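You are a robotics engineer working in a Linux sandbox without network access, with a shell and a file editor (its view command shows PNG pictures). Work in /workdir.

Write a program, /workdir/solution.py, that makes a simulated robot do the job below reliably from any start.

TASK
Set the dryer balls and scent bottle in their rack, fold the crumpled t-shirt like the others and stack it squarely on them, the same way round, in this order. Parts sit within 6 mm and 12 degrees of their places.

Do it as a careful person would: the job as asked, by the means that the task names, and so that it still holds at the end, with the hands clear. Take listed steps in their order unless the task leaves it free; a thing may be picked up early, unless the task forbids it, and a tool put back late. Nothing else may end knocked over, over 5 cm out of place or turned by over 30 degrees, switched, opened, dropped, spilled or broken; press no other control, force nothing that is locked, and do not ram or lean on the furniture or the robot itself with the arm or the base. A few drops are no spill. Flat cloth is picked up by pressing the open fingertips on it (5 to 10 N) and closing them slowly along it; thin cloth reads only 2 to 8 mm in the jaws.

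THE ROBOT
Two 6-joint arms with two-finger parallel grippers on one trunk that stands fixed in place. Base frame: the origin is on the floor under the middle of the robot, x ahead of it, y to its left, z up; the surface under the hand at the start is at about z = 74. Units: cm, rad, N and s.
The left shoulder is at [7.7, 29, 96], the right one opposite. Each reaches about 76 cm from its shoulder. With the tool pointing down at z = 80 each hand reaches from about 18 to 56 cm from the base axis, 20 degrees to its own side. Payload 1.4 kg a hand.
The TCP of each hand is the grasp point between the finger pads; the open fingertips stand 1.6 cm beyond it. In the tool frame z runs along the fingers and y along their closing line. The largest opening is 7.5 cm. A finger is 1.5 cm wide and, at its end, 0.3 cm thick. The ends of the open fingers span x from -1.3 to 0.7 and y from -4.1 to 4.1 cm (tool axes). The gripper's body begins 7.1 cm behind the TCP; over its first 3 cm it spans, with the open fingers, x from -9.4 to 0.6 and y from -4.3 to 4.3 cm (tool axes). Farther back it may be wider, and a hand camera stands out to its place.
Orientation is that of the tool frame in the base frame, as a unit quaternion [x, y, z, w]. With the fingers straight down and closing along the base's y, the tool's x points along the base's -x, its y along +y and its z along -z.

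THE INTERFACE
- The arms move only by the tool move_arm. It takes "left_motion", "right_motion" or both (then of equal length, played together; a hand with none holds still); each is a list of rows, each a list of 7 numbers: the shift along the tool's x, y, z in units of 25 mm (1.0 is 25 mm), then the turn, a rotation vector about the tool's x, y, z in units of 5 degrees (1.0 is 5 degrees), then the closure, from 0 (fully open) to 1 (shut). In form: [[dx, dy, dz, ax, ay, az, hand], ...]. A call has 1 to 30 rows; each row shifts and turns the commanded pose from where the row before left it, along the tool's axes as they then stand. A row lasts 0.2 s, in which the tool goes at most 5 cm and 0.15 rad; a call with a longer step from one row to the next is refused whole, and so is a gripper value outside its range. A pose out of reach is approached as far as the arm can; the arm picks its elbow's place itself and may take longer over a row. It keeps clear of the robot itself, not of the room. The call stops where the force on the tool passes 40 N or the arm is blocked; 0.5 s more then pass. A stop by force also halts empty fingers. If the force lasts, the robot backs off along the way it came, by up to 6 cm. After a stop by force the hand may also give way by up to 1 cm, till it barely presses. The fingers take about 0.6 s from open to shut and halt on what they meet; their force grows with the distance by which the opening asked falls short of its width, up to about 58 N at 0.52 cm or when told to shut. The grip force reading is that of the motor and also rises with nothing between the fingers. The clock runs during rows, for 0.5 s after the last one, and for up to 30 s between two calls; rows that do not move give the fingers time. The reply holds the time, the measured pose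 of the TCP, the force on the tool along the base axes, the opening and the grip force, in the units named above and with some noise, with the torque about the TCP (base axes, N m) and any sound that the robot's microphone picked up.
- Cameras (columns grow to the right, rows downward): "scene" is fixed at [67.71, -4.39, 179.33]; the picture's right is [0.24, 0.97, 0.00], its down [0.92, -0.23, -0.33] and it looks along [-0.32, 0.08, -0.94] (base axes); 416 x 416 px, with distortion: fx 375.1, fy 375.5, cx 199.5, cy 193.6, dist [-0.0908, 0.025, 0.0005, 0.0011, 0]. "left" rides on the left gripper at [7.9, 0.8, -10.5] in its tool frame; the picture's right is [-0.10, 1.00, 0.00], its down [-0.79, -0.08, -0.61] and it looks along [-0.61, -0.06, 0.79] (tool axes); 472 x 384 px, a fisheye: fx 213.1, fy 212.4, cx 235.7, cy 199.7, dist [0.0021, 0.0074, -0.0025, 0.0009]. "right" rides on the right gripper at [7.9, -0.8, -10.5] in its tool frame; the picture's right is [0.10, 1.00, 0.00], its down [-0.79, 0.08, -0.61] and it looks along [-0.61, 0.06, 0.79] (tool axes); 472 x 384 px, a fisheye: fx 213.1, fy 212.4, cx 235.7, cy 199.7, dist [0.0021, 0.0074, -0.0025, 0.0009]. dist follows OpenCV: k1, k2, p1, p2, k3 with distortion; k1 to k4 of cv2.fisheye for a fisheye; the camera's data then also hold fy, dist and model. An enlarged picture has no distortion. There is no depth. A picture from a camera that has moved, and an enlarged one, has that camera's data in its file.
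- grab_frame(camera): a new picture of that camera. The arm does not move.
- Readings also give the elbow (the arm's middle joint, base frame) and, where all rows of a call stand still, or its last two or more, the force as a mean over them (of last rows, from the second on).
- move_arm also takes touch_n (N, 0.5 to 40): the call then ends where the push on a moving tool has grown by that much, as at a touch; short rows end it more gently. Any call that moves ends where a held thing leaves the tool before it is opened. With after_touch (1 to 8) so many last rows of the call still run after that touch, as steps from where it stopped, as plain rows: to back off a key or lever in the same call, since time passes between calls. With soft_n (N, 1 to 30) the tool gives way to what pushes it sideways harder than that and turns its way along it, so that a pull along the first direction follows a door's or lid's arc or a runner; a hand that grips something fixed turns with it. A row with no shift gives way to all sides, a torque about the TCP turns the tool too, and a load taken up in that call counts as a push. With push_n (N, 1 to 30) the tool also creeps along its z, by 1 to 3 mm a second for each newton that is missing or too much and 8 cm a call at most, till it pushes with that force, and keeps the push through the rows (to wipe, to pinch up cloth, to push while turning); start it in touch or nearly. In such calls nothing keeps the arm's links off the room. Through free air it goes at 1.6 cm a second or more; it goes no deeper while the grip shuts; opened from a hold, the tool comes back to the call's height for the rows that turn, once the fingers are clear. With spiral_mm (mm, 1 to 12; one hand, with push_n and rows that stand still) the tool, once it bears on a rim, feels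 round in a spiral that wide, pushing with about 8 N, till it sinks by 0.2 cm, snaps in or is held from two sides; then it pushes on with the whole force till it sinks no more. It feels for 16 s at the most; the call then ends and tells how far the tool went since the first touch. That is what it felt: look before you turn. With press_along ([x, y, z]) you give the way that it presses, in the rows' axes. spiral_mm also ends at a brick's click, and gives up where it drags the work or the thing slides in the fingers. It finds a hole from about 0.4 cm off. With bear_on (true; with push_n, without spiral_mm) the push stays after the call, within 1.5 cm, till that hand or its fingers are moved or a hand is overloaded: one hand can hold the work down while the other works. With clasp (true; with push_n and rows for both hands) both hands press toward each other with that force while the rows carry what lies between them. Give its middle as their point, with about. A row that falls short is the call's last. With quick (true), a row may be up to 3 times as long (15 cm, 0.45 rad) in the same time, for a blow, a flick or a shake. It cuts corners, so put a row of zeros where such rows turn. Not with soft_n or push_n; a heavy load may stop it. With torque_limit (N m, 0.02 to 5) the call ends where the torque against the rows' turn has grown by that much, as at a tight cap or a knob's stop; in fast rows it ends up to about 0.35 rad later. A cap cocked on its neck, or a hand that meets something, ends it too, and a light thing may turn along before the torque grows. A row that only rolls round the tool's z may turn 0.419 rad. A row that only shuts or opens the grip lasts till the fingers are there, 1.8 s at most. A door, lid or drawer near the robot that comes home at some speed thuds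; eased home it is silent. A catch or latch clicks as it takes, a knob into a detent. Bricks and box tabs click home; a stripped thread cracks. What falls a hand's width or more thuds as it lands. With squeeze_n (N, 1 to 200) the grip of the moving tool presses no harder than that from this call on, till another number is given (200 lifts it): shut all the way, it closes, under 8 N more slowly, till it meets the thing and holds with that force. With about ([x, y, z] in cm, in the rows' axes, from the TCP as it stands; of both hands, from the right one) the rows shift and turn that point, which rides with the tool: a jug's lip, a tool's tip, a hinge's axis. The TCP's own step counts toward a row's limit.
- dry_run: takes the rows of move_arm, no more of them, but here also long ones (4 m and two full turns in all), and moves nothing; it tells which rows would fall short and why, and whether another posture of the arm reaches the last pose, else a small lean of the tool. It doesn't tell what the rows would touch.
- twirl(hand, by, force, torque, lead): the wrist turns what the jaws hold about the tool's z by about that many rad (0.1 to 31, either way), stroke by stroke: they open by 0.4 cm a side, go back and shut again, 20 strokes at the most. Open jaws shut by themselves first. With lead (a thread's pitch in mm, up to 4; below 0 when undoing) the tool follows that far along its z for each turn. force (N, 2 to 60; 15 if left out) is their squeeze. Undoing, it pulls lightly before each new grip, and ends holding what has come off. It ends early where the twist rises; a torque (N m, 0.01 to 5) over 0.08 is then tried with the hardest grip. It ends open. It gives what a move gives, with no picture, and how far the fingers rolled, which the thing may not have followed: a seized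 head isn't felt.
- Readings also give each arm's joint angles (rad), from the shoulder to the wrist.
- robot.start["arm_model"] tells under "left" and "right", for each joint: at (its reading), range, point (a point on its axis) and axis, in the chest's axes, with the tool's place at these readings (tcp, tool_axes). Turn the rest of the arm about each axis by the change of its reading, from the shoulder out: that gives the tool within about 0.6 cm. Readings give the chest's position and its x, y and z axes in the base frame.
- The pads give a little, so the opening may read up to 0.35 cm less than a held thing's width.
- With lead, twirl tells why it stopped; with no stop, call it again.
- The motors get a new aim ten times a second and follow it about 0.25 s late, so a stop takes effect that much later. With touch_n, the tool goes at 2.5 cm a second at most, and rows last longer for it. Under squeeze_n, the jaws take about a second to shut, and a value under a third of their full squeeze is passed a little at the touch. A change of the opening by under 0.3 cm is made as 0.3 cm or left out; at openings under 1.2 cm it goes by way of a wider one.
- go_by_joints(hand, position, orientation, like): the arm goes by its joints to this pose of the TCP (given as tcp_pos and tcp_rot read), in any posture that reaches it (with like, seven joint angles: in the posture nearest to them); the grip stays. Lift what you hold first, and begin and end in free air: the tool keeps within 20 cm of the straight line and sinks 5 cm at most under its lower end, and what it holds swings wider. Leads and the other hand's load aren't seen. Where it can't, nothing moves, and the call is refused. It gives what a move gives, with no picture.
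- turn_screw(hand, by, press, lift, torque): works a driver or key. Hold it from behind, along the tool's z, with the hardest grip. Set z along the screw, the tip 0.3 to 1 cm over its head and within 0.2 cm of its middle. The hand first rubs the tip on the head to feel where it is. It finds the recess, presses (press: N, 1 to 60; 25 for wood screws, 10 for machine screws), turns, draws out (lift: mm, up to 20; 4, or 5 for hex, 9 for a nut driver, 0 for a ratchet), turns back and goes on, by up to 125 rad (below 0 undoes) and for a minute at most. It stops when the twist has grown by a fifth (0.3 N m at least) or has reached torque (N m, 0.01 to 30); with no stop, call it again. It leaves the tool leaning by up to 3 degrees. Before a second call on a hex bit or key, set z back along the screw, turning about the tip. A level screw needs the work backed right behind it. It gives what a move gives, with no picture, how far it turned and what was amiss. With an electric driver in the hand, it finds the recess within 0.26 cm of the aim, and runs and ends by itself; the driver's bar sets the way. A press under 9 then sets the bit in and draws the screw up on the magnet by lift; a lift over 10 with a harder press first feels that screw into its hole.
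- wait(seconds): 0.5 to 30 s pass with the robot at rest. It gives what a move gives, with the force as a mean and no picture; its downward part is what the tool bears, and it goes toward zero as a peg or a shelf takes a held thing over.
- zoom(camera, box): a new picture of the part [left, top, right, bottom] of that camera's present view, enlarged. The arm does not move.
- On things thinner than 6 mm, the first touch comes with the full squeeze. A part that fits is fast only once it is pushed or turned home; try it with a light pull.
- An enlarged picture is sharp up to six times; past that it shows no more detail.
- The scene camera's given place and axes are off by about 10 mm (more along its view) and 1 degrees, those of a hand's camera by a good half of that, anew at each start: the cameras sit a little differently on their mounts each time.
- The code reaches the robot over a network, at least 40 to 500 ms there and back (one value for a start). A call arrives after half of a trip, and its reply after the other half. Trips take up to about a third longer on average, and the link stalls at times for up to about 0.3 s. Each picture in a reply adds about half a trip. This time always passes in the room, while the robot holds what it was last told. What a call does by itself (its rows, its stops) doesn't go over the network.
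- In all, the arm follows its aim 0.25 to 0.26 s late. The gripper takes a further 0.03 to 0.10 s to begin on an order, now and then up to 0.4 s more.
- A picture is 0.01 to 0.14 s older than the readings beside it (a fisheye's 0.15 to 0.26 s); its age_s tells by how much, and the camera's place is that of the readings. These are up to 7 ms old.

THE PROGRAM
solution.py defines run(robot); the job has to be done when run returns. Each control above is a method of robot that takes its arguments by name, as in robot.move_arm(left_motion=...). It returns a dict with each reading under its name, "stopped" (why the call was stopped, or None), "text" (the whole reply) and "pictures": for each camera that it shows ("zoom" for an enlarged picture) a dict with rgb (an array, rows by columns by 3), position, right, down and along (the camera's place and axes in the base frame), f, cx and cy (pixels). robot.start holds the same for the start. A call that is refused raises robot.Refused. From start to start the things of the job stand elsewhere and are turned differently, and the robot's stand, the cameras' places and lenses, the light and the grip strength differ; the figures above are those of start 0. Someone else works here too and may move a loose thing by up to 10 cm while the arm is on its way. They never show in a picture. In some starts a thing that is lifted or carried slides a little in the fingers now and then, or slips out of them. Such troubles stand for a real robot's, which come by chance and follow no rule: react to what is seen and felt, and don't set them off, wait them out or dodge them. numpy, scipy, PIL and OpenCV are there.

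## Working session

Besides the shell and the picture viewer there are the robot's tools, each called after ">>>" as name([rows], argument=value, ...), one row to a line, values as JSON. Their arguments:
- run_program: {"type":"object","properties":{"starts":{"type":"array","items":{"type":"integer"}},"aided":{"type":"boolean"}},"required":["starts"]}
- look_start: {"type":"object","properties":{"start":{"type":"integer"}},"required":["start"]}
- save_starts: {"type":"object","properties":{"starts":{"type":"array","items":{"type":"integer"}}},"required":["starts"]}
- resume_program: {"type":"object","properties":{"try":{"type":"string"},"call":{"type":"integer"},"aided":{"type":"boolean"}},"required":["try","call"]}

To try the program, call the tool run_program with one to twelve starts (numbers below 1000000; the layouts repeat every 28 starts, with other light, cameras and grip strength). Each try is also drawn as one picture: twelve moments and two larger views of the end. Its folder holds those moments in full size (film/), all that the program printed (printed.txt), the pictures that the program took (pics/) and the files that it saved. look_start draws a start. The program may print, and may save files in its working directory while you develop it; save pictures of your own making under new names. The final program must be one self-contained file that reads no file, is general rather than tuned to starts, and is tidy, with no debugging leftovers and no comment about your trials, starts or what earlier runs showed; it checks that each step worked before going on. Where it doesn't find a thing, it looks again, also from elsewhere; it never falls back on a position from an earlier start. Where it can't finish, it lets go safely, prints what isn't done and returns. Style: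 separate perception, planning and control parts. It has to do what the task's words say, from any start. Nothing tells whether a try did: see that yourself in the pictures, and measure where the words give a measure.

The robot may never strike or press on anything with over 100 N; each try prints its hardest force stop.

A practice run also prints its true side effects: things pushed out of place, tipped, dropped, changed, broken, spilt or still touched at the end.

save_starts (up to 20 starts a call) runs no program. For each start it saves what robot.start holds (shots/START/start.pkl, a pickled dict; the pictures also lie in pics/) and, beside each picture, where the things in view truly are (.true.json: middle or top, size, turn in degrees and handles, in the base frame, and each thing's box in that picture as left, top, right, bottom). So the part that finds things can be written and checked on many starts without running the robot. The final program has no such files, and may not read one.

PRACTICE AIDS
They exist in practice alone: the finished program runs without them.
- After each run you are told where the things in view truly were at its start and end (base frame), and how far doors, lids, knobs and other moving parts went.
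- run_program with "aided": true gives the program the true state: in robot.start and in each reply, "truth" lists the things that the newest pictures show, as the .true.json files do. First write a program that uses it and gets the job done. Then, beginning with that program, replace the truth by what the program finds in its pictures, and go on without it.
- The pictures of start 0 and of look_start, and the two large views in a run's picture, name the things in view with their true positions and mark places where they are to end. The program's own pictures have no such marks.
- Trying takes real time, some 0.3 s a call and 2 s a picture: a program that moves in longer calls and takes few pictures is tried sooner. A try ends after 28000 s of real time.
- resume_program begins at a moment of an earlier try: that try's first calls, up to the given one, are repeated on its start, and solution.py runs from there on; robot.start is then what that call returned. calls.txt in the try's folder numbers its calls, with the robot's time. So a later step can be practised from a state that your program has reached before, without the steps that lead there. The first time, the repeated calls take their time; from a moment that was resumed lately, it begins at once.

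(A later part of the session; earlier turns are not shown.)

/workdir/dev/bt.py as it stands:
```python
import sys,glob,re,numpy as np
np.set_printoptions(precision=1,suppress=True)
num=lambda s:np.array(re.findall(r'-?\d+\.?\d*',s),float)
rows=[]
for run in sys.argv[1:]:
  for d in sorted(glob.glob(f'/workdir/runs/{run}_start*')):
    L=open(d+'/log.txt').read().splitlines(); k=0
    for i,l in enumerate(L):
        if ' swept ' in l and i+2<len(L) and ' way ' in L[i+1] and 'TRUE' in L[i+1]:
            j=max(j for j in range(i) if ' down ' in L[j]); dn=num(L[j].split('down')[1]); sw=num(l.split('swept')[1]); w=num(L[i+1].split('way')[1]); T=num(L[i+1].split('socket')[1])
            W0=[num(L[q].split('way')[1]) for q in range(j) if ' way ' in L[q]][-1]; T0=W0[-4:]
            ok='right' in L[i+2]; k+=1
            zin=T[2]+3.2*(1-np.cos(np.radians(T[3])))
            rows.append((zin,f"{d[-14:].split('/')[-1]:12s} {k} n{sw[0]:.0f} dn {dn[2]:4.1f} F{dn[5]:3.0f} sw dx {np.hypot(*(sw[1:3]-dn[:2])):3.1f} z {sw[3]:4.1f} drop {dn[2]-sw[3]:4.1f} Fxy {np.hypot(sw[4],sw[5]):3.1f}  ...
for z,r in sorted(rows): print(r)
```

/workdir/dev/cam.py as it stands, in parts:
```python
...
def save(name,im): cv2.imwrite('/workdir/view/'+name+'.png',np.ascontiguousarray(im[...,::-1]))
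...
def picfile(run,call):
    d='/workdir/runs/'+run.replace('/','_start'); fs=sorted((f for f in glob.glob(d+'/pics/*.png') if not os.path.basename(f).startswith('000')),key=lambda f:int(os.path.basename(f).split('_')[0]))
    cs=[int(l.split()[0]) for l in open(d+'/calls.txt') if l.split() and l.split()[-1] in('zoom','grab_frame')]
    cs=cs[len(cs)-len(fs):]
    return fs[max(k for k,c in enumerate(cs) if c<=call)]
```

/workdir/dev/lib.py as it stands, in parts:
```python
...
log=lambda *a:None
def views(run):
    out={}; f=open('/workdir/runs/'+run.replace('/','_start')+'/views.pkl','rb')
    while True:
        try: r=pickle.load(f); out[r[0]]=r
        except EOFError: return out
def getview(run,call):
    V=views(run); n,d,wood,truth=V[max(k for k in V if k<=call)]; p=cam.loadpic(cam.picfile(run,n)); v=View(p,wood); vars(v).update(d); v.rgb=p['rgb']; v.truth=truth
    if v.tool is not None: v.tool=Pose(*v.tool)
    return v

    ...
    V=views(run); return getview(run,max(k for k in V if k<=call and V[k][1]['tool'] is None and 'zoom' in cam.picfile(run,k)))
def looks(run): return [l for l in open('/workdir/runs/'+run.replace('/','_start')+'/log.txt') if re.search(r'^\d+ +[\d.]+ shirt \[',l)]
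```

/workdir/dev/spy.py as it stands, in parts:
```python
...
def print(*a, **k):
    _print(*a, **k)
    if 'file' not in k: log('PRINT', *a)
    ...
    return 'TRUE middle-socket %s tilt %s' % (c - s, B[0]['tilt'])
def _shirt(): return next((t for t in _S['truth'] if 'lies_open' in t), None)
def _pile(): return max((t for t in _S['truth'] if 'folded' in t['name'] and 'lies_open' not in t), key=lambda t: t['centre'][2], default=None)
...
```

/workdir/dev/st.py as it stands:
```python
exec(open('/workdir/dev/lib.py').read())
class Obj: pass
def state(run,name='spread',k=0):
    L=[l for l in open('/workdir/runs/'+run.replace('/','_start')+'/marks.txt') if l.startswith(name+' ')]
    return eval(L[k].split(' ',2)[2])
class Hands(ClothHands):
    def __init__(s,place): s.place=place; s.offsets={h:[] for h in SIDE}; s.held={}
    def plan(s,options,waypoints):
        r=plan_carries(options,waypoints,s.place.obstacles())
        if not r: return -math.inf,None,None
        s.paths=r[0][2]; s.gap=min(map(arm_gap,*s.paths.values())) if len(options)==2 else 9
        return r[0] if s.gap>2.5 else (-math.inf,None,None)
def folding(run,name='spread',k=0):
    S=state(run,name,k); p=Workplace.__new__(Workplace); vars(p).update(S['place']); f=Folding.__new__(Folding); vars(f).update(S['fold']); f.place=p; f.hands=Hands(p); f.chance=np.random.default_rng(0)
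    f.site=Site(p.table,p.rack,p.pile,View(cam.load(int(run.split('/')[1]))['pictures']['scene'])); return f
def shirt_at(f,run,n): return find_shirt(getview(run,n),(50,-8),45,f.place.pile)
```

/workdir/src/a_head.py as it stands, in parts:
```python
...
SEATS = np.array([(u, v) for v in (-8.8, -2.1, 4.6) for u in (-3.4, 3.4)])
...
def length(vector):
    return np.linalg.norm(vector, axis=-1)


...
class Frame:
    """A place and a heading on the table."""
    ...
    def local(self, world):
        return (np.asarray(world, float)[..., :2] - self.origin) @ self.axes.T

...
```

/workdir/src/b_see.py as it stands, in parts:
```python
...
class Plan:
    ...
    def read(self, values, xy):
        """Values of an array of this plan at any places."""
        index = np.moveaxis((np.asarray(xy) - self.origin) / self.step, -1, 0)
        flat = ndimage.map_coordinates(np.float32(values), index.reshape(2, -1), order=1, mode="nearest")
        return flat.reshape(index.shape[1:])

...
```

View /workdir/view/a.png

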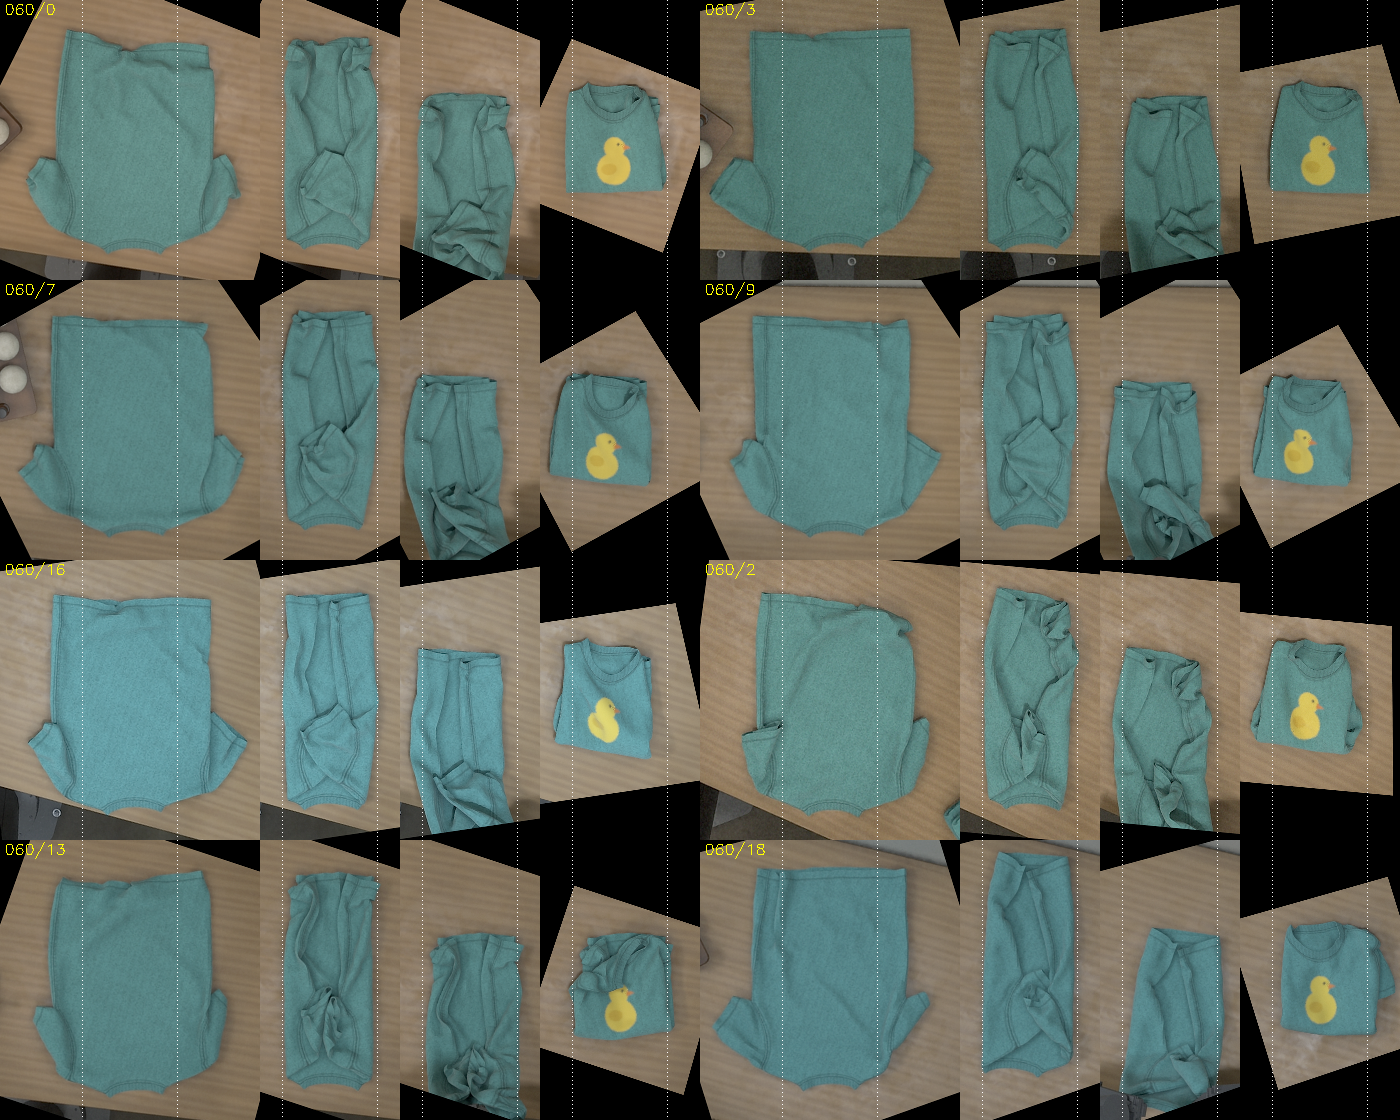

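```bash
cd /workdir; sed -n 1,150p src/d_plan.py; sed -n 1,125p src/b_see.py
```

```text
# ----------------------------------------------------------------------------------------------
# Planning
# ----------------------------------------------------------------------------------------------

SAFE_Z = 87.5
PARKING = {"left": ((20.0, 57.0, 96.0), 60.0), "right": ((25.0, -50.0, 96.0), -46.0)}
EXTRA_LEANS = sorted(range(-56, 104, 2), key=abs)
MOST_TILT = 50
TILTS = sorted(range(-40, MOST_TILT, 4), key=abs)
BALL_HOLD = np.array([-0.3, 0.0, 0.3])
BOTTLE_HOLD, BOTTLE_WAIST, BOTTLE_SLANTS = np.array([-0.3, 0.0, 0.0]), 4.0, (14, 8)
FALLEN_HOLD, FALLEN_WAIST = np.array([-0.3, 0.0, 0.8]), 2.6
FINGER_POINTS = np.array([(-1.1, 1.4), (0.5, 1.4), (0.4, -0.5), (-2.6, -0.5), (0.4, -2.5), (-2.0, -2.5), (-4.5, -2.5),
                          (0.4, -5.0), (-3.2, -5.0), (-7.0, -5.0)])

Grip = namedtuple("Grip", "score pose tilt")


def shifted(pose, shift):
    return Pose(pose.pos + shift, pose.rot)


def raised(pose, height):
    return shifted(pose, (0.0, 0.0, height))


def solve(hand, point, hold, margin=0.06):
    """The pose that brings the tool's point hold to a place, with as little lean as the arm needs, or None."""
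    heading = bearing(hand, point)
    for extra in EXTRA_LEANS:
        rot = attitude(heading, extra * unit(heading))
        pose = Pose(point - rot @ hold, rot)
        if reachable(hand, pose, margin):
            return pose
    return None


def easings(leans, turns, dodges):
    """Ways to make a pose easier, the mildest first: strain, more lean outward, less roll, and a step ahead."""
    return sorted((abs(lean) + 1.5 * turn + 12.0 * abs(dodge), lean, turn, dodge)
                  for lean, turn, dodge in itertools.product(leans, turns, dodges))


def eased(hand, point, yaw, lean, hold, ways):
    """The strains and the poses that bring the tool's point hold to a place, eased in these ways."""
    heading = bearing(hand, point)
    out, rolled = unit(heading), math.copysign(1.0, wrap(yaw - heading))
    for strain, extra, turn, dodge in ways:
        rot = attitude(yaw - rolled * turn, lean + extra * out)
        yield strain, Pose(point + (dodge, 0.0, 0.0) - rot @ hold, rot)


FINE_EASINGS = easings(EXTRA_LEANS, range(0, 25, 3), (0.0, 1.0, 2.5, 4.5))


def blend(hand, start, end, shares, polar=False, margin=0.03):
    """Poses between two poses, turning the way that the wrist can; with polar, on an arc round the arm's axis."""
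    (yaw, lean), (end_yaw, end_lean) = yaw_and_lean(start.rot), yaw_and_lean(end.rot)
    heading, end_heading = bearing(hand, start.pos), bearing(hand, end.pos)
    turn = wrap(end_heading - heading) + wrap(end_yaw - end_heading) - wrap(yaw - heading)
    poses = []
    for share in shares:
        point = start.pos + share * (end.pos - start.pos)
        if polar:
            out = (1 - share) * stretch(hand, start.pos) + share * stretch(hand, end.pos)
            point[:2] = arm_base(hand) + out * unit(heading + share * wrap(end_heading - heading))
        ways = eased(hand, point, yaw + share * turn, lean + share * (end_lean - lean), np.zeros(3), FINE_EASINGS)
        poses.append(next((pose for _, pose in ways if reachable(hand, pose, margin)), None))
        if poses[-1] is None:
            raise Trouble(f"the {hand} arm cannot reach {np.round(point)}")
    return poses


def rows_between(poses):
    """The shifts and turns of move_arm that lead through the poses."""
    return np.array([np.append((b.pos - a.pos) @ a.rot / 2.5, Rotation.from_matrix(a.rot.T @ b.rot).as_rotvec(degrees=True) / 5)
                     for a, b in zip(poses, poses[1:])])


def weave(starts, paths, step, margin=0.03):
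    """For each hand its pose at every row; the hands pass the poses of their paths together."""
    tracks = {hand: [starts[hand]] for hand in paths}
    for ends in zip(*paths.values()):
        count = 1
        while True:
            shares = np.arange(1, count + 1) / count
            legs = {hand: blend(hand, tracks[hand][-1], end, shares, margin=margin) for hand, end in zip(paths, ends)}
            rows = np.vstack([rows_between(tracks[hand][-1:] + leg) for hand, leg in legs.items()])
            excess = max(length(rows[:, :3]).max() * 2.5 / step, length(rows[:, 3:]).max() * 5 / 8.2)
            if excess <= 1:
                break
            count = max(count + 1, int(count * min(excess, 2.0 if count > 1 else 60.0)))
            if count > 90 and margin > -0.02:
                return weave(starts, paths, step, margin - 0.03)
            if count > 90:
                raise Trouble("no smooth way for the arm")
        for hand, leg in legs.items():
            tracks[hand] += leg * bool(excess > 0.001)
    return tracks


def route(hand, start, end, height=SAFE_Z, aside=0.0):
    """A path that rises clear of the things on the table, swings round the arm's axis, so far to its own side, and comes down.

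    Close to the robot's stand, the hand first draws away from it."""
    away = np.array([np.clip(23.0 - start.pos[0], 0.0, 4.0) * (start.pos[2] < SAFE_Z - 3.0), 0.0, 0.0])
    above_start, above_end = (raised(pose, max(0.0, height - pose.pos[2])) for pose in (shifted(start, away), end))
    ends = [shifted(pose, (0.0, SIDE[hand] * np.clip(44.0 - SIDE[hand] * pose.pos[1], 0.0, aside), 0.0))
            for pose in (above_start, above_end)]
    swing = blend(hand, *ends, (0.0, 0.25, 0.5, 0.75, 1.0)[int(not aside):], polar=True)
    return [shifted(start, away + 0.2 * (above_start.pos - start.pos - away)), above_start] + swing + [above_end] * bool(aside) + [end]


def least_gap(starts, legs):
    """The least space between the arms while they go from these poses through the legs of paths."""
    poses, gaps = dict(starts), []
    for paths in legs:
        tracks = weave(poses, paths, 4.5)
        for row in zip(*tracks.values()):
            poses.update(zip(tracks, row))
            gaps.append(arm_gap(poses["left"], poses["right"]))
    return min(gaps)


def passage(starts, goals, height=SAFE_Z):
    """The legs of paths that take the hands to their goals clear of each other: together or in turn, straight or round the outside."""
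    enough = min(4.0, *(arm_gap(poses["left"], poses["right"]) - 0.3 for poses in (starts, {**starts, **goals})))
    orders = [[tuple(goals)]] + [[(hand,) for hand in order] for order in itertools.permutations(goals) if len(goals) > 1]
    options = []
    for aside, order in itertools.product((0.0, 7.0), orders):
        try:
            legs = [{hand: route(hand, starts[hand], goals[hand], height, aside) for hand in hands} for hands in order]
            options.append((least_gap(starts, legs), legs))
        except Trouble:
            if not options:
                raise
        if options[-1][0] > enough:
            break
    if len(options) > 1: log('   passage', [round(float(g), 1) for g, _ in options], 'enough %.1f' % enough)  #D
    return max(options, key=first)[1]


def park_pose(hand):
    place, yaw = PARKING[hand]
    return Pose(np.array(place), attitude(yaw))


def lookout(hand, point, distance=15.0):
    """A pose from which the hand's camera has a free view round a point."""
    for extra in range(0, 30, 3):
# ----------------------------------------------------------------------------------------------
# Perception
# ----------------------------------------------------------------------------------------------

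FINGER_APEX = np.array([0.6, 3.94, 1.6])
LEVEL_AXES = np.array([(0.0, 1.0, 0.0), (-0.835, 0.0, -0.55), (-0.55, 0.0, 0.835)])
LEVEL_F = 400.0
PICTURE_LAG = 0.45


def ramp(values, zero, one):
    return np.clip((values - zero) / (one - zero), 0.0, 1.0)


def peak_index(values):
    return np.unravel_index(values.argmax(), values.shape)


def tones(rgb):
    """Log brightness, warmth (red over blue) and greenness (green over red)."""
    logs = np.log(rgb.astype(np.float32) + 4)
    return np.stack([logs.mean(axis=-1), logs[..., 0] - logs[..., 2], logs[..., 1] - logs[..., 0]], axis=-1)


class View:
    """A picture with its camera. Tones are counted from those of the bare table."""

    def __init__(self, picture, wood=(0.0, 0.0, 0.0)):
        self.tone = tones(np.asarray(picture["rgb"])) - np.float32(wood)
        self.position = np.array(picture["position"], float)
        self.axes = np.array([picture["right"], picture["down"], picture["along"]], float)
        self.focal = np.array([picture["f"], picture.get("fy", picture["f"])], float)
        self.centre = np.array([picture["cx"], picture["cy"]], float)
        self.dist, self.fisheye = picture.get("dist"), picture.get("model") == "fisheye"
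        self.lit = (np.asarray(picture["rgb"]).max(axis=-1) > 6) | (not self.fisheye)
        self.tool, self.opening, self.screens = None, 0.0, []

    def pixels(self, points):
        x, y, z = np.moveaxis((np.asarray(points, float) - self.position) @ self.axes.T, -1, 0)
        k = self.dist
        if self.fisheye:
            r = np.maximum(np.hypot(x, y), 1e-9)
            t = np.arctan2(r, z)
            scale = t * np.polyval([k[3], k[2], k[1], k[0], 1.0], t * t) / r
            x, y = x * scale, y * scale
        else:
            x, y = x / np.maximum(z, 1e-3), y / np.maximum(z, 1e-3)
            if k is not None:
                r2 = x * x + y * y
                gain = np.polyval([k[4], k[1], k[0], 1.0], r2)
                x, y = (x * gain + 2 * k[2] * x * y + k[3] * (r2 + 2 * x * x),
                        y * gain + k[2] * (r2 + 2 * y * y) + 2 * k[3] * x * y)
        return np.stack([x, y], axis=-1) * self.focal + self.centre

    def tone_at(self, points):
        """The tones at a 2-D array of points."""
        uv = self.pixels(points).astype(np.float32)
        return cv2.remap(self.tone, uv, None, cv2.INTER_LINEAR, borderMode=cv2.BORDER_REPLICATE)

    def sees(self, points):
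        """Whether each point is in plain view."""
        uv = np.round(np.clip(self.pixels(points), -1, self.lit.shape[::-1])).astype(int)
        seen = np.pad(self.lit, (0, 1))[uv[..., 1], uv[..., 0]]
        rays = points - self.position
        reach = length(rays)
        if self.fisheye:
            seen &= rays @ self.axes[2] > 0.48 * reach
        if self.tool is not None:
            seen &= ~self._behind_own_hand(rays)
        for centre, radius in self.screens:
            along = rays @ (centre - self.position) / reach
            seen &= (length(centre - self.position) ** 2 - along ** 2 > radius ** 2) | (along < 0) | (along > reach)
        return seen

    def _behind_own_hand(self, rays):
        def levelled(tool_rays):
            x, y, z = np.moveaxis(tool_rays @ LEVEL_AXES.T, -1, 0)
            return LEVEL_F * x / np.maximum(z, 1e-3), LEVEL_F * y / np.maximum(z, 1e-3)

        u, v = levelled(rays @ self.tool.rot)
        camera = (self.position - self.tool.pos) @ self.tool.rot
        hidden = np.zeros(u.shape, bool)
        for side in (-1, 1):
            apex = np.array([FINGER_APEX[0], side * (FINGER_APEX[1] - 3.75 + self.opening / 2), FINGER_APEX[2]])
            apex_u, apex_v = levelled(apex - camera)
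            out, down = side * (u - apex_u), v - apex_v
            hidden |= (down > 170) | ((down > -8) & (out > -13) & (out < 12 + np.maximum(0.7 * down, 1.3 * down - 35)))
        return hidden

    def miss(self, points, centre):
        """By how much the lines of sight to the points miss a centre."""
        rays = points - self.position
        return length(np.cross(rays, centre - self.position)) / length(rays)

    def onto(self, ray, z):
        return self.position + ray * (z - self.position[2]) / ray[2]


class Plan:
    """The view from straight above of a level plane; the arrays are indexed by x, then y."""

    def __init__(self, view, centre, half, z, step):
        count = np.ceil(np.broadcast_to(half, 2) / step).astype(int)
        self.step, self.origin = step, np.asarray(centre, float)[:2] - count * step
        self.xy = self.place(np.moveaxis(np.indices(2 * count + 1), 0, -1))
        self.seen = view.sees(at(self.xy, z))
        self.light, self.warm, self.green = np.moveaxis(view.tone_at(at(self.xy, z)), -1, 0)

    def place(self, index):
        return self.origin + np.asarray(index) * self.step

    def read(self, values, xy):
        """Values of an array of this plan at any places."""
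        index = np.moveaxis((np.asarray(xy) - self.origin) / self.step, -1, 0)
        flat = ndimage.map_coordinates(np.float32(values), index.reshape(2, -1), order=1, mode="nearest")
        return flat.reshape(index.shape[1:])

    def ring_mean(self, values, inner, outer, known=None):
        """The mean of the known values in a ring round each cell, and the known share of that ring."""
        reach = int(outer / self.step) + 1
        radius = self.step * np.hypot(*np.mgrid[-reach:reach + 1, -reach:reach + 1])
        kernel = ramp(radius, outer + self.step / 2, outer - self.step / 2)
        if inner > 0:
            kernel *= ramp(radius, inner - self.step / 2, inner + self.step / 2)
        kernel = np.float32(kernel / kernel.sum())
```

```bash
cd /workdir/dev; cat > t50.py <<'E'
from lib import *
import sys
# when did the rigid things move during the cloth stage?
for r in sys.argv[1:]:
    V=views(r); L=open('/workdir/runs/'+r.replace('/','_start')+'/log.txt').read().splitlines()
    n0=int(next(l for l in L if ' site ' in l).split()[0]); last_=None; slabs={}
    for k in sorted(V):
        T=V[k][3]
        for t in T:
            if 'folded' in t['name'] and 'lies_open' not in t: slabs.setdefault(round(t['centre'][2]),[]).append(t['centre'][:2]+[t['yaw']])
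        R=[t for t in T if 'rack' in t['name']]; B=[t for t in T if 'ball' in t['name'] and 'rack' not in t['name']]
        if k<n0 or not R or V[k][1]['fisheye']: continue
        F=Frame(R[0]['centre'],R[0]['yaw']); out=[b['centre'] for b in B if min(length(np.abs(F.local(b['centre']))-np.abs(SEATS)))>.6]
        now=(np.round(R[0]['centre'][:2]).tolist(),np.round(out).tolist())
        if last_ is None or now[0]!=last_[0] or len(now[1])>len(last_[1]): print(r,k,now); last_=now
    print('  slabs',{z:(np.array(v[-1])-v[0]).round(1).tolist() for z,v in slabs.items()},{z:v[0] for z,v in slabs.items()})
E
python3 t50.py 060/5 060/7 060/16 060/9 060/0 060/3 060/22 060/13; grep -E " site " ../runs/060_start5/log.txt; grep survey ../runs/060_start5/log.txt | tail -1
```

```text
060/5 237 ([41.0, 1.0], [])
060/5 643 ([42.0, 4.0], [[33.0, 28.0, 76.0], [41.0, 38.0, 76.0], [47.0, 39.0, 76.0]])
  slabs {77: [0.0, 0.0, 0.0], 75: [0.0, 0.0, 0.0]} {77: [47.6, -74.9, -117.0], 75: [47.4, -74.0, -120.0]}
060/7 159 ([58.0, 24.0], [])
  slabs {77: [0.0, 0.0, 0.0], 75: [0.0, 0.0, 0.0]} {77: [39.1, -48.4, -74.0], 75: [39.0, -47.6, -76.0]}
060/16 405 ([51.0, 25.0], [])
  slabs {77: [0.0, 0.0, 0.0], 75: [0.0, 0.0, 0.0]} {77: [56.2, -57.4, -80.0], 75: [56.1, -56.4, -82.0]}
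060/9 156 ([49.0, 32.0], [])
  slabs {77: [0.0, 0.0, 0.0], 75: [0.0, 0.0, 0.0]} {77: [36.5, -42.1, -94.0], 75: [36.4, -42.2, -97.0]}
060/0 152 ([44.0, 32.0], [])
  slabs {77: [-0.1, 0.0, 0.0], 75: [0.0, 0.0, 0.0]} {77: [56.2, -53.7, -91.0], 75: [56.0, -53.5, -93.0]}
060/3 202 ([48.0, 28.0], [])
  slabs {77: [-0.1, 0.0, -1.0], 75: [0.0, 0.0, 0.0]} {77: [60.9, -53.4, -106.0], 75: [60.7, -53.0, -109.0]}
060/22 144 ([35.0, 36.0], [])
  slabs {77: [0.0, 0.0, 0.0], 75: [0.0, 0.0, 0.0]} {77: [41.8, -36.8, -105.0], 75: [41.6, -36.5, -108.0]}
060/13 184 ([42.0, 22.0], [])
  slabs {77: [0.0, 0.0, 0.0], 75: [0.0, 0.0, 0.0]} {77: [48.2, -60.2, -74.0], 75: [48.1, -59.4, -76.0]}
237 377.4    site [ 64.  -25.5  15. ] [-0.8]
237 377.4    site [ 30.5 -36.   30. ] [-2.1]
227 369.6 survey [ 25.   85.8 -92.   26.5] balls 0 [1 1 1 1 1 1] [30.6 -1.1 74.5]
```

```bash
cd /workdir/dev; awk '$1>=590 && $1<=650' ../runs/060_start5/log.txt | grep -vE "sight|miss|press|shut" | cut -c1-200; python3 - <<'E'
from lib import *
V=views('060/5'); ks=[k for k in sorted(V) if 560<k<650 and not V[k][1]['fisheye'] and 'scene' in cam.picfile('060/5',k)]
print(ks)
ims=[getview('060/5',k).rgb for k in ks[-3:]]
cam.save('a',np.hstack(ims))
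E
python3 t44.py 2>&1 | tail -30; cat t44.py | head -30
```

```text
607 788.2    carried {'left': (array([-2.1,  2.7,  0.6]), 0.32), 'right': (array([ 0. ,  0.1, -0.1]), 0.29)}
608 789.3    carried {'left': (array([-2.6,  1.4, -0.3]), 0.32), 'right': (array([-0.5,  0.4,  0. ]), 0.29)}
608 789.3    taut at 29.264246232146608
609 793.1    carried {'left': (array([-0.9,  0.1,  1.9]), 0.32), 'right': (array([-0.3, -0.3,  0.8]), 0.29)}
614 801.4 shirt [ 49.8 -30.3] area 1346 collar [ 47.8 -51.6] 91 0.18 body [ 49.2 -52.3] 89 0.75 True TRUE c [ 49.3 -30.7  74.7] open 0.85 neck [ 48.7 -47.4  74.2] top 78.1 wall 2273
614 801.4   shoulder lay 10.0
614 801.4   shoulder lay 8.5
614 801.4   shoulder lay 7.0
614 801.4   hem lay
615 801.4    gap 8.5 margin 1.3
615 801.4   pinch {'left': (array([ 34.6, -11.9]), 26, 12, 0.9), 'right': (array([ 30.8, -36.6]), -86, 0, 0.9)}
625 823.1    carried {'left': (array([-2.2,  2.5,  0.1]), 0.25), 'right': (array([-0. ,  0.3, -0.5]), 0.25)}
626 824.3    carried {'left': (array([-2. ,  1.1, -0. ]), 0.25), 'right': (array([-0.7,  1.2, -0.3]), 0.25)}
626 824.3    taut at 29.604184354431013
627 828.1    carried {'left': (array([-0.8, -0.3,  1.8]), 0.25), 'right': (array([-0.6,  0. ,  0.3]), 0.25)}
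632 836.3 shirt [ 50.8 -30. ] area 1265 collar [ 67.3 -26. ] 185 0.28 body [ 53.5 -51.3] 95 0.75 False TRUE c [ 50.4 -30.2  74.9] open 0.79 neck [ 48.9 -47.4  74.2] top 77.9 wall 2370
632 836.3   hem lay
633 836.3    dry -6.6 left hand would fall short: row 4, 5 (row 4: the arm would meet the other arm; short by 3.4 cm and 0
633 836.3    passage [-5.3, -4.5] enough -4.8
634 836.3    dry -4.5 left hand would fall short: row 10, 12, 13 (row 10: the arm would meet the other arm; short by 2.0 c
635 836.3    gap -5.4 margin 1.3
635 836.3   pinch {'left': (array([ 36.1, -16.2]), -55, 24, 0.3), 'right': (array([ 63.5, -14.7]), -26, 41, -1.5)}
635 836.3    passage [-5.5, -4.2] enough -4.5
637 863.0    !! SHORT {'right hand out of reach, approached as far as the arm can': 'row 16 (row 16: the arm would meet the other arm; short by 4.1 cm and 0.035 rad)'} {'left': array([ 35.4, -15.6,  8
637 863.0 PRINT Spreading the shirt: the arm fell short of a pose.
637 863.0    passage [-5.5, -5.4, -2.8] enough -3.1
638 864.0    !! SHORT {'right hand out of reach, approached as far as the arm can': 'row 1 (row 1: the arm would meet the other arm; short by 0.7 cm and 0.0 rad)'} {'left': array([ 35.4, -15.6,  81.8]
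638 864.0 PRINT Clearing the table: the arm fell short of a pose.
638 864.0    passage [-5.5, -6.1] enough -3.0
639 864.9    !! SHORT {'left hand out of reach, approached as far as the arm can': 'row 1 (row 1: the arm would meet the other arm; short by 1.5 cm and 0.0 rad)'} {'left': array([ 35.4, -15.6,  81.8])
639 864.9 PRINT Clearing the table: the arm fell short of a pose.
640 865.8    !! SHORT {'right hand out of reach, approached as far as the arm can': 'row 1 (row 1: the arm would meet the other arm; short by 0.6 cm and 0.0 rad)'} {'left': array([ 35.4, -15.6,  81.8]
640 865.8 PRINT Clearing the table: the arm fell short of a pose.
644 869.7 shirt [ 50.8 -30. ] area 1265 collar [ 67.3 -26. ] 185 0.28 body [ 52.6 -51.3] 93 0.69 False TRUE c [ 50.4 -30.2  74.9] open 0.79 neck [ 48.9 -47.4  74.2] top 77.9 wall 2407
644 869.7   hem lay
644 869.7    passage [-1.8, -1.4] enough -1.7
645 869.7    dry -6.6 left hand would fall short: row 12, 13, 14, 15 (row 12: the arm would meet the other arm; short by 8
646 869.7    dry -6.6 left hand would fall short: row 4, 5, 8, 9, 10, 11 (row 4: the arm would meet the other arm; short b
646 869.7    passage [-4.8, -4.3] enough -4.6
647 869.7    dry -6.8 left hand would fall short: row 12 (row 12: the arm would meet the other arm; short by 8.6 cm and 0.
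647 869.7    passage [-2.1, -1.6] enough -1.9
648 869.7    dry -6.8 left hand would fall short: row 12 (row 12: the arm would meet the other arm; short by 8.8 cm and 0.
649 869.7    dry -6.8 left hand would fall short: row 4, 8 (row 4: the arm would meet the other arm; short by 2.4 cm and 0
650 869.7    dry -4.7 left hand would fall short: row 4, 5, 10, 11 (row 4: the arm would meet the other arm; short by 4.3 
650 869.7    passage [-1.8, -1.4] enough -1.7
[613, 631, 643]
  0 near 24 [27.5 -4.5]   5 0.3 [ 4. 24.  3.  2. 14.  2.  3.  7.  9.  5.  9.]
  1 near 32 [33.5  0. ]   0 -4.2 [ 1. 24. 10. -2. 17. -3. -3.  0.  3.  0.  3.]
 13 near 25 [ 29. -24.]  15 -0.9 [ 6. 20.  3.  1. 13.  2.  2.  5.  2.  4. 11.]
 16 near 30 [32.  -4.5]   5 -3.3 [-1. 34.  7.  0. 15. -2. -1.  3.  5.  1.  5.]
 17 near 21 [26.  0.]  -5 -0.7 [ 0. 30.  1.  6. 11.  3.  6.  5.  9. 10. 12.]
 19 near 19 [ 27.5 -13.5]  15 -0.5 [ 2. 19.  2. 10.  8.  2.  2. 10.  9.  4. 10.]
 22 near 16 [26.   1.5]   0 0.9 [ 3. 14.  2. 15.  8.  5.  3.  8. 11.  7. 10.]
 24 near 15 [26.  0.]   0 1.2 [ 8. 13.  2. 18.  6.  4.  4.  7. 10.  7. 10.]
  3 near 30 [32. -6.]   5 -3.6 [-1. 17.  7. -1. 16. -2. -1.  2.  4.  1.  5.]
  5 near 25 [ 30.5 -36. ]  30 -2.1 [-0. 17.  3.  0. 12.  9.  1.  9.  1.  4. 11.]
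  7 near 20 [26.  -7.5]   5 0.3 [ 3. 29.  1.  8. 11.  2.  5.  8.  9.  7. 11.]
  9 near 14 [26. -3.]   0 0.8 [ 4. 24.  2. 20.  6.  3.  6.  7.  9.  8. 11.]
 11 near 20 [24.5 -9. ]   0 -1.0 [ 1. 28.  0.  4. 14.  1.  9.  6.  7. 11. 15.]
 14 near 30 [32.  0.]   0 -2.7 [ 4. 33.  8.  0. 15. -1. -1.  2.  5.  2.  5.]
 18 near 15 [ 27.5 -24. ]  15 -0.1 [ 4. 19.  2. 18.  3.  3.  3.  6.  3.  6. 12.]
 23 near 20 [27.5 -9. ]  10 0.3 [ 3. 27.  2.  9.  9.  2.  3.  9.  9.  5.  9.]
 26 near 24 [27.5 -6. ]   5 -0.2 [ 4. 15.  3.  1. 15.  2.  4.  7.  8.  5. 10.]
  4 near 15 [26.  0.]   0 1.2 [ 6. 11.  2. 18.  6.  4.  4.  7. 10.  7. 10.]
  6 near 25 [ 29. -24.]  15 -1.0 [ 4. 18.  3.  1. 12.  2.  2.  5.  2.  4. 11.]
exec(open('/workdir/dev/st.py').read())
seen=set()
for run in ('056','054'):
  for d in sorted(glob.glob(f'/workdir/runs/{run}_start*')):
    s=d.split('start')[1]
    if s in seen: continue
    try: f=folding(run+'/'+s)
    except Exception as e: continue
    seen.add(s); g=f.site.for_folding[0]; G=np.array([(*g.origin,g.heading)])
    c,sn=np.cos(np.radians(g.heading)),np.sin(np.radians(g.heading))
    T=[t.min() for t in f.site._folding_margins(lambda p:g.world(np.reshape(p,(-1,2)))[None])]
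    print('%3s near %.0f'%(s,f.place.table.near),g.origin,'%3.0f'%g.heading,'%.1f'%f.site._scores(G,f.site._folding_margins)[0],np.array(T).round(0))
```

```bash
cd /workdir/dev; python3 bt.py 060 | cut -c1-210; grep -h -B1 " half \[" ../runs/060_start*/log.txt | grep gap | awk '{printf "%s ", $4}'; echo; grep -h " gap " ../runs/060_start*/log.txt | awk '$4<0{printf "%s ", $4}'
```

```text
060_start20  3 n1 dn -0.1 F  1 sw dx 0.9 z -1.3 drop  1.2 Fxy 2.6 Fz  0.2 way 6.6  1.5 slidz -0.1/-0.1 tilt 11>10 footz -1.5 IN
060_start9   1 n2 dn -0.4 F  4 sw dx 0.4 z -1.5 drop  1.1 Fxy 4.1 Fz  3.9 way 1.8  1.6 slidz -0.1/-0.1 tilt  7> 8 footz -1.2 IN
060_start18  5 n2 dn -0.6 F  2 sw dx 0.2 z -1.5 drop  0.9 Fxy 4.4 Fz  2.6 way 1.5  1.3 slidz -0.1/-0.1 tilt  8>10 footz -1.2 IN
060_start7   1 n3 dn -0.3 F  4 sw dx 0.5 z -1.3 drop  1.0 Fxy 4.7 Fz  3.5 way 1.6  0.9 slidz -0.0/ 0.0 tilt 10>13 footz -1.1 IN
060_start0   1 n2 dn -0.9 F  1 sw dx 0.1 z -1.6 drop  0.7 Fxy 3.6 Fz  2.6 way 1.4  0.9 slidz -0.2/-0.1 tilt 13>15 footz -1.0 IN
060_start16  1 n6 dn  0.6 F  7 sw dx 1.8 z -0.8 drop  1.4 Fxy 5.0 Fz  2.9 way 0.7 -0.0 slidz  0.6/ 0.5 tilt  7>16 footz -1.0 --
060_start2   9 n4 dn -0.3 F  6 sw dx 0.9 z -1.3 drop  1.0 Fxy 4.2 Fz  4.3 way 1.0  0.8 slidz -0.0/-0.0 tilt 15>19 footz -0.9 IN
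060_start5   1 n6 dn -0.8 F  1 sw dx 0.6 z -1.2 drop  0.4 Fxy 4.7 Fz  7.3 way 1.7  1.2 slidz -0.1/-0.0 tilt 15>25 footz -0.9 IN
060_start13  1 n6 dn -0.3 F  3 sw dx 1.7 z -1.3 drop  1.0 Fxy 5.7 Fz  4.4 way 1.0  1.1 slidz -0.1/ 0.1 tilt 13>21 footz -0.9 IN
060_start2   7 n5 dn  0.1 F  5 sw dx 0.9 z -0.8 drop  0.9 Fxy 3.4 Fz  4.8 way 1.1  0.1 slidz  0.7/ 0.4 tilt 18>24 footz -0.8 --
060_start2   1 n6 dn -0.1 F  2 sw dx 1.7 z -1.1 drop  1.0 Fxy 3.6 Fz  2.2 way 1.4 -0.1 slidz  0.0/-0.1 tilt 15>23 footz -0.7 --
060_start2   3 n6 dn -0.0 F  4 sw dx 1.1 z -0.9 drop  0.9 Fxy 5.2 Fz  1.2 way 1.4  0.1 slidz  0.2/-0.2 tilt 16>23 footz -0.7 --
060_start11  2 n5 dn  0.0 F  1 sw dx 1.5 z -1.0 drop  1.0 Fxy 3.9 Fz  1.5 way 0.0  0.8 slidz  0.0/ 0.1 tilt 13>19 footz -0.7 --
060_start2   2 n5 dn -0.2 F  6 sw dx 0.9 z -1.0 drop  0.8 Fxy 4.3 Fz  3.3 way 1.6  0.1 slidz  0.2/-0.1 tilt 17>24 footz -0.7 --
060_start20  2 n6 dn  0.1 F  3 sw dx 0.9 z -0.6 drop  0.7 Fxy 3.4 Fz  8.7 way 0.8 -0.3 slidz  0.2/-0.1 tilt 11>20 footz -0.7 --
060_start2   4 n6 dn -0.0 F  5 sw dx 1.2 z -0.9 drop  0.9 Fxy 4.4 Fz  2.3 way 1.4 -0.0 slidz  0.1/-0.1 tilt 18>25 footz -0.7 --
060_start20  4 n6 dn  0.1 F  8 sw dx 1.5 z -1.0 drop  1.1 Fxy 5.5 Fz  2.3 way 1.4  0.2 slidz  0.3/ 0.0 tilt 13>21 footz -0.7 --
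060_start2   8 n4 dn  0.2 F  7 sw dx 0.9 z -0.5 drop  0.7 Fxy 4.4 Fz  1.2 way 0.9  0.0 slidz  0.5/ 0.4 tilt 17>22 footz -0.7 --
060_start3   1 n6 dn -0.2 F  3 sw dx 1.0 z -0.9 drop  0.7 Fxy 4.9 Fz  2.1 way 1.0  0.5 slidz  0.0/ 0.0 tilt 15>23 footz -0.6 IN
060_start16  9 n6 dn -0.4 F  3 sw dx 1.6 z -1.4 drop  1.0 Fxy 3.6 Fz  3.6 way 0.9  0.5 slidz -0.2/-0.1 tilt 10>19 footz -0.6 IN
060_start2   5 n5 dn  0.1 F  6 sw dx 1.1 z -0.6 drop  0.7 Fxy 4.2 Fz  2.8 way 0.6  0.2 slidz  0.5/ 0.4 tilt 15>20 footz -0.6 --
060_start11  1 n6 dn -0.1 F  1 sw dx 2.1 z -1.1 drop  1.0 Fxy 10.4 Fz  0.0 way 1.4 -0.0 slidz  1.1/ 0.1 tilt  5>14 footz -0.6 --
060_start2   6 n4 dn  0.3 F  6 sw dx 1.0 z -0.4 drop  0.7 Fxy 0.9 Fz  3.6 way 0.5 -0.0 slidz  0.4/ 0.4 tilt 16>22 footz -0.6 --
060_start20  5 n6 dn  0.1 F  8 sw dx 1.2 z -0.9 drop  1.0 Fxy 5.0 Fz  1.7 way 0.8  0.4 slidz  0.3/ 0.0 tilt 14>22 footz -0.6 IN
060_start18  3 n6 dn  0.2 F  9 sw dx 1.8 z -0.5 drop  0.7 Fxy 3.2 Fz  2.7 way 0.6  0.2 slidz  0.0/-0.0 tilt 16>24 footz -0.5 --
060_start18  2 n6 dn  0.1 F  7 sw dx 1.0 z -0.3 drop  0.4 Fxy 4.6 Fz  7.5 way 0.9  0.3 slidz  0.3/-0.0 tilt 13>21 footz -0.5 --
060_start22  1 n5 dn -0.0 F  6 sw dx 1.1 z -0.8 drop  0.8 Fxy 2.8 Fz  3.6 way 0.5  0.4 slidz -0.1/-0.0 tilt 16>22 footz -0.5 IN
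060_start16  8 n6 dn  0.4 F  6 sw dx 0.9 z -0.3 drop  0.7 Fxy 2.8 Fz  9.2 way 0.5 -0.3 slidz  0.1/ 0.2 tilt 13>22 footz -0.2 --
060_start11  3 n5 dn  0.1 F  2 sw dx 1.3 z -0.6 drop  0.7 Fxy 1.6 Fz  2.0 way 0.9 -0.1 slidz  0.1/ 0.2 tilt 11>18 footz -0.0 --
060_start16  7 n6 dn  0.5 F  8 sw dx 0.9 z -0.1 drop  0.6 Fxy 4.4 Fz  6.3 way 1.0 -0.1 slidz  0.2/ 0.2 tilt  9>19 footz -0.0 --
060_start18  4 n6 dn  0.3 F 11 sw dx 1.0 z -0.1 drop  0.4 Fxy 2.8 Fz  8.7 way 0.4 -0.1 slidz -0.0/ 0.0 tilt 15>24 footz -0.0 --
060_start16  2 n6 dn  1.1 F 10 sw dx 0.9 z  0.7 drop  0.4 Fxy 4.7 Fz  7.9 way 0.6 -0.9 slidz  0.5/ 0.4 tilt  6>14 footz -0.0 --
060_start16  5 n6 dn  0.4 F  5 sw dx 0.7 z -0.2 drop  0.6 Fxy 4.7 Fz  8.3 way 1.1 -0.3 slidz  0.1/ 0.2 tilt 12>21 footz  0.0 --
060_start18  1 n6 dn  0.0 F  6 sw dx 0.9 z -0.3 drop  0.3 Fxy 2.7 Fz  8.4 way 1.2  0.2 slidz  0.0/-0.0 tilt 13>21 footz  0.0 --
060_start20  1 n6 dn  0.1 F  6 sw dx 0.9 z -0.4 drop  0.5 Fxy 3.6 Fz  8.1 way 1.4 -0.3 slidz -0.1/-0.1 tilt 11>21 footz  0.0 --
060_start16  6 n6 dn  0.4 F  6 sw dx 0.8 z -0.1 drop  0.5 Fxy 3.5 Fz  7.1 way 1.3 -0.1 slidz  0.1/ 0.2 tilt  9>19 footz  0.1 --
060_start16  4 n6 dn  0.9 F  9 sw dx 0.9 z  0.4 drop  0.5 Fxy 3.6 Fz  6.6 way 0.8 -0.7 slidz  0.5/ 0.5 tilt 11>20 footz  0.1 --
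060_start16  3 n6 dn  1.1 F 12 sw dx 0.9 z  0.6 drop  0.5 Fxy 4.8 Fz  7.9 way 0.9 -1.0 slidz  0.4/ 0.4 tilt  8>17 footz  0.1 --
3.2 4.4 1.7 4.5 4.1 3.5 4.8 2.0 2.9 3.5 3.8 
-1.5 -0.3 -0.5 -5.4 -7.2 
```

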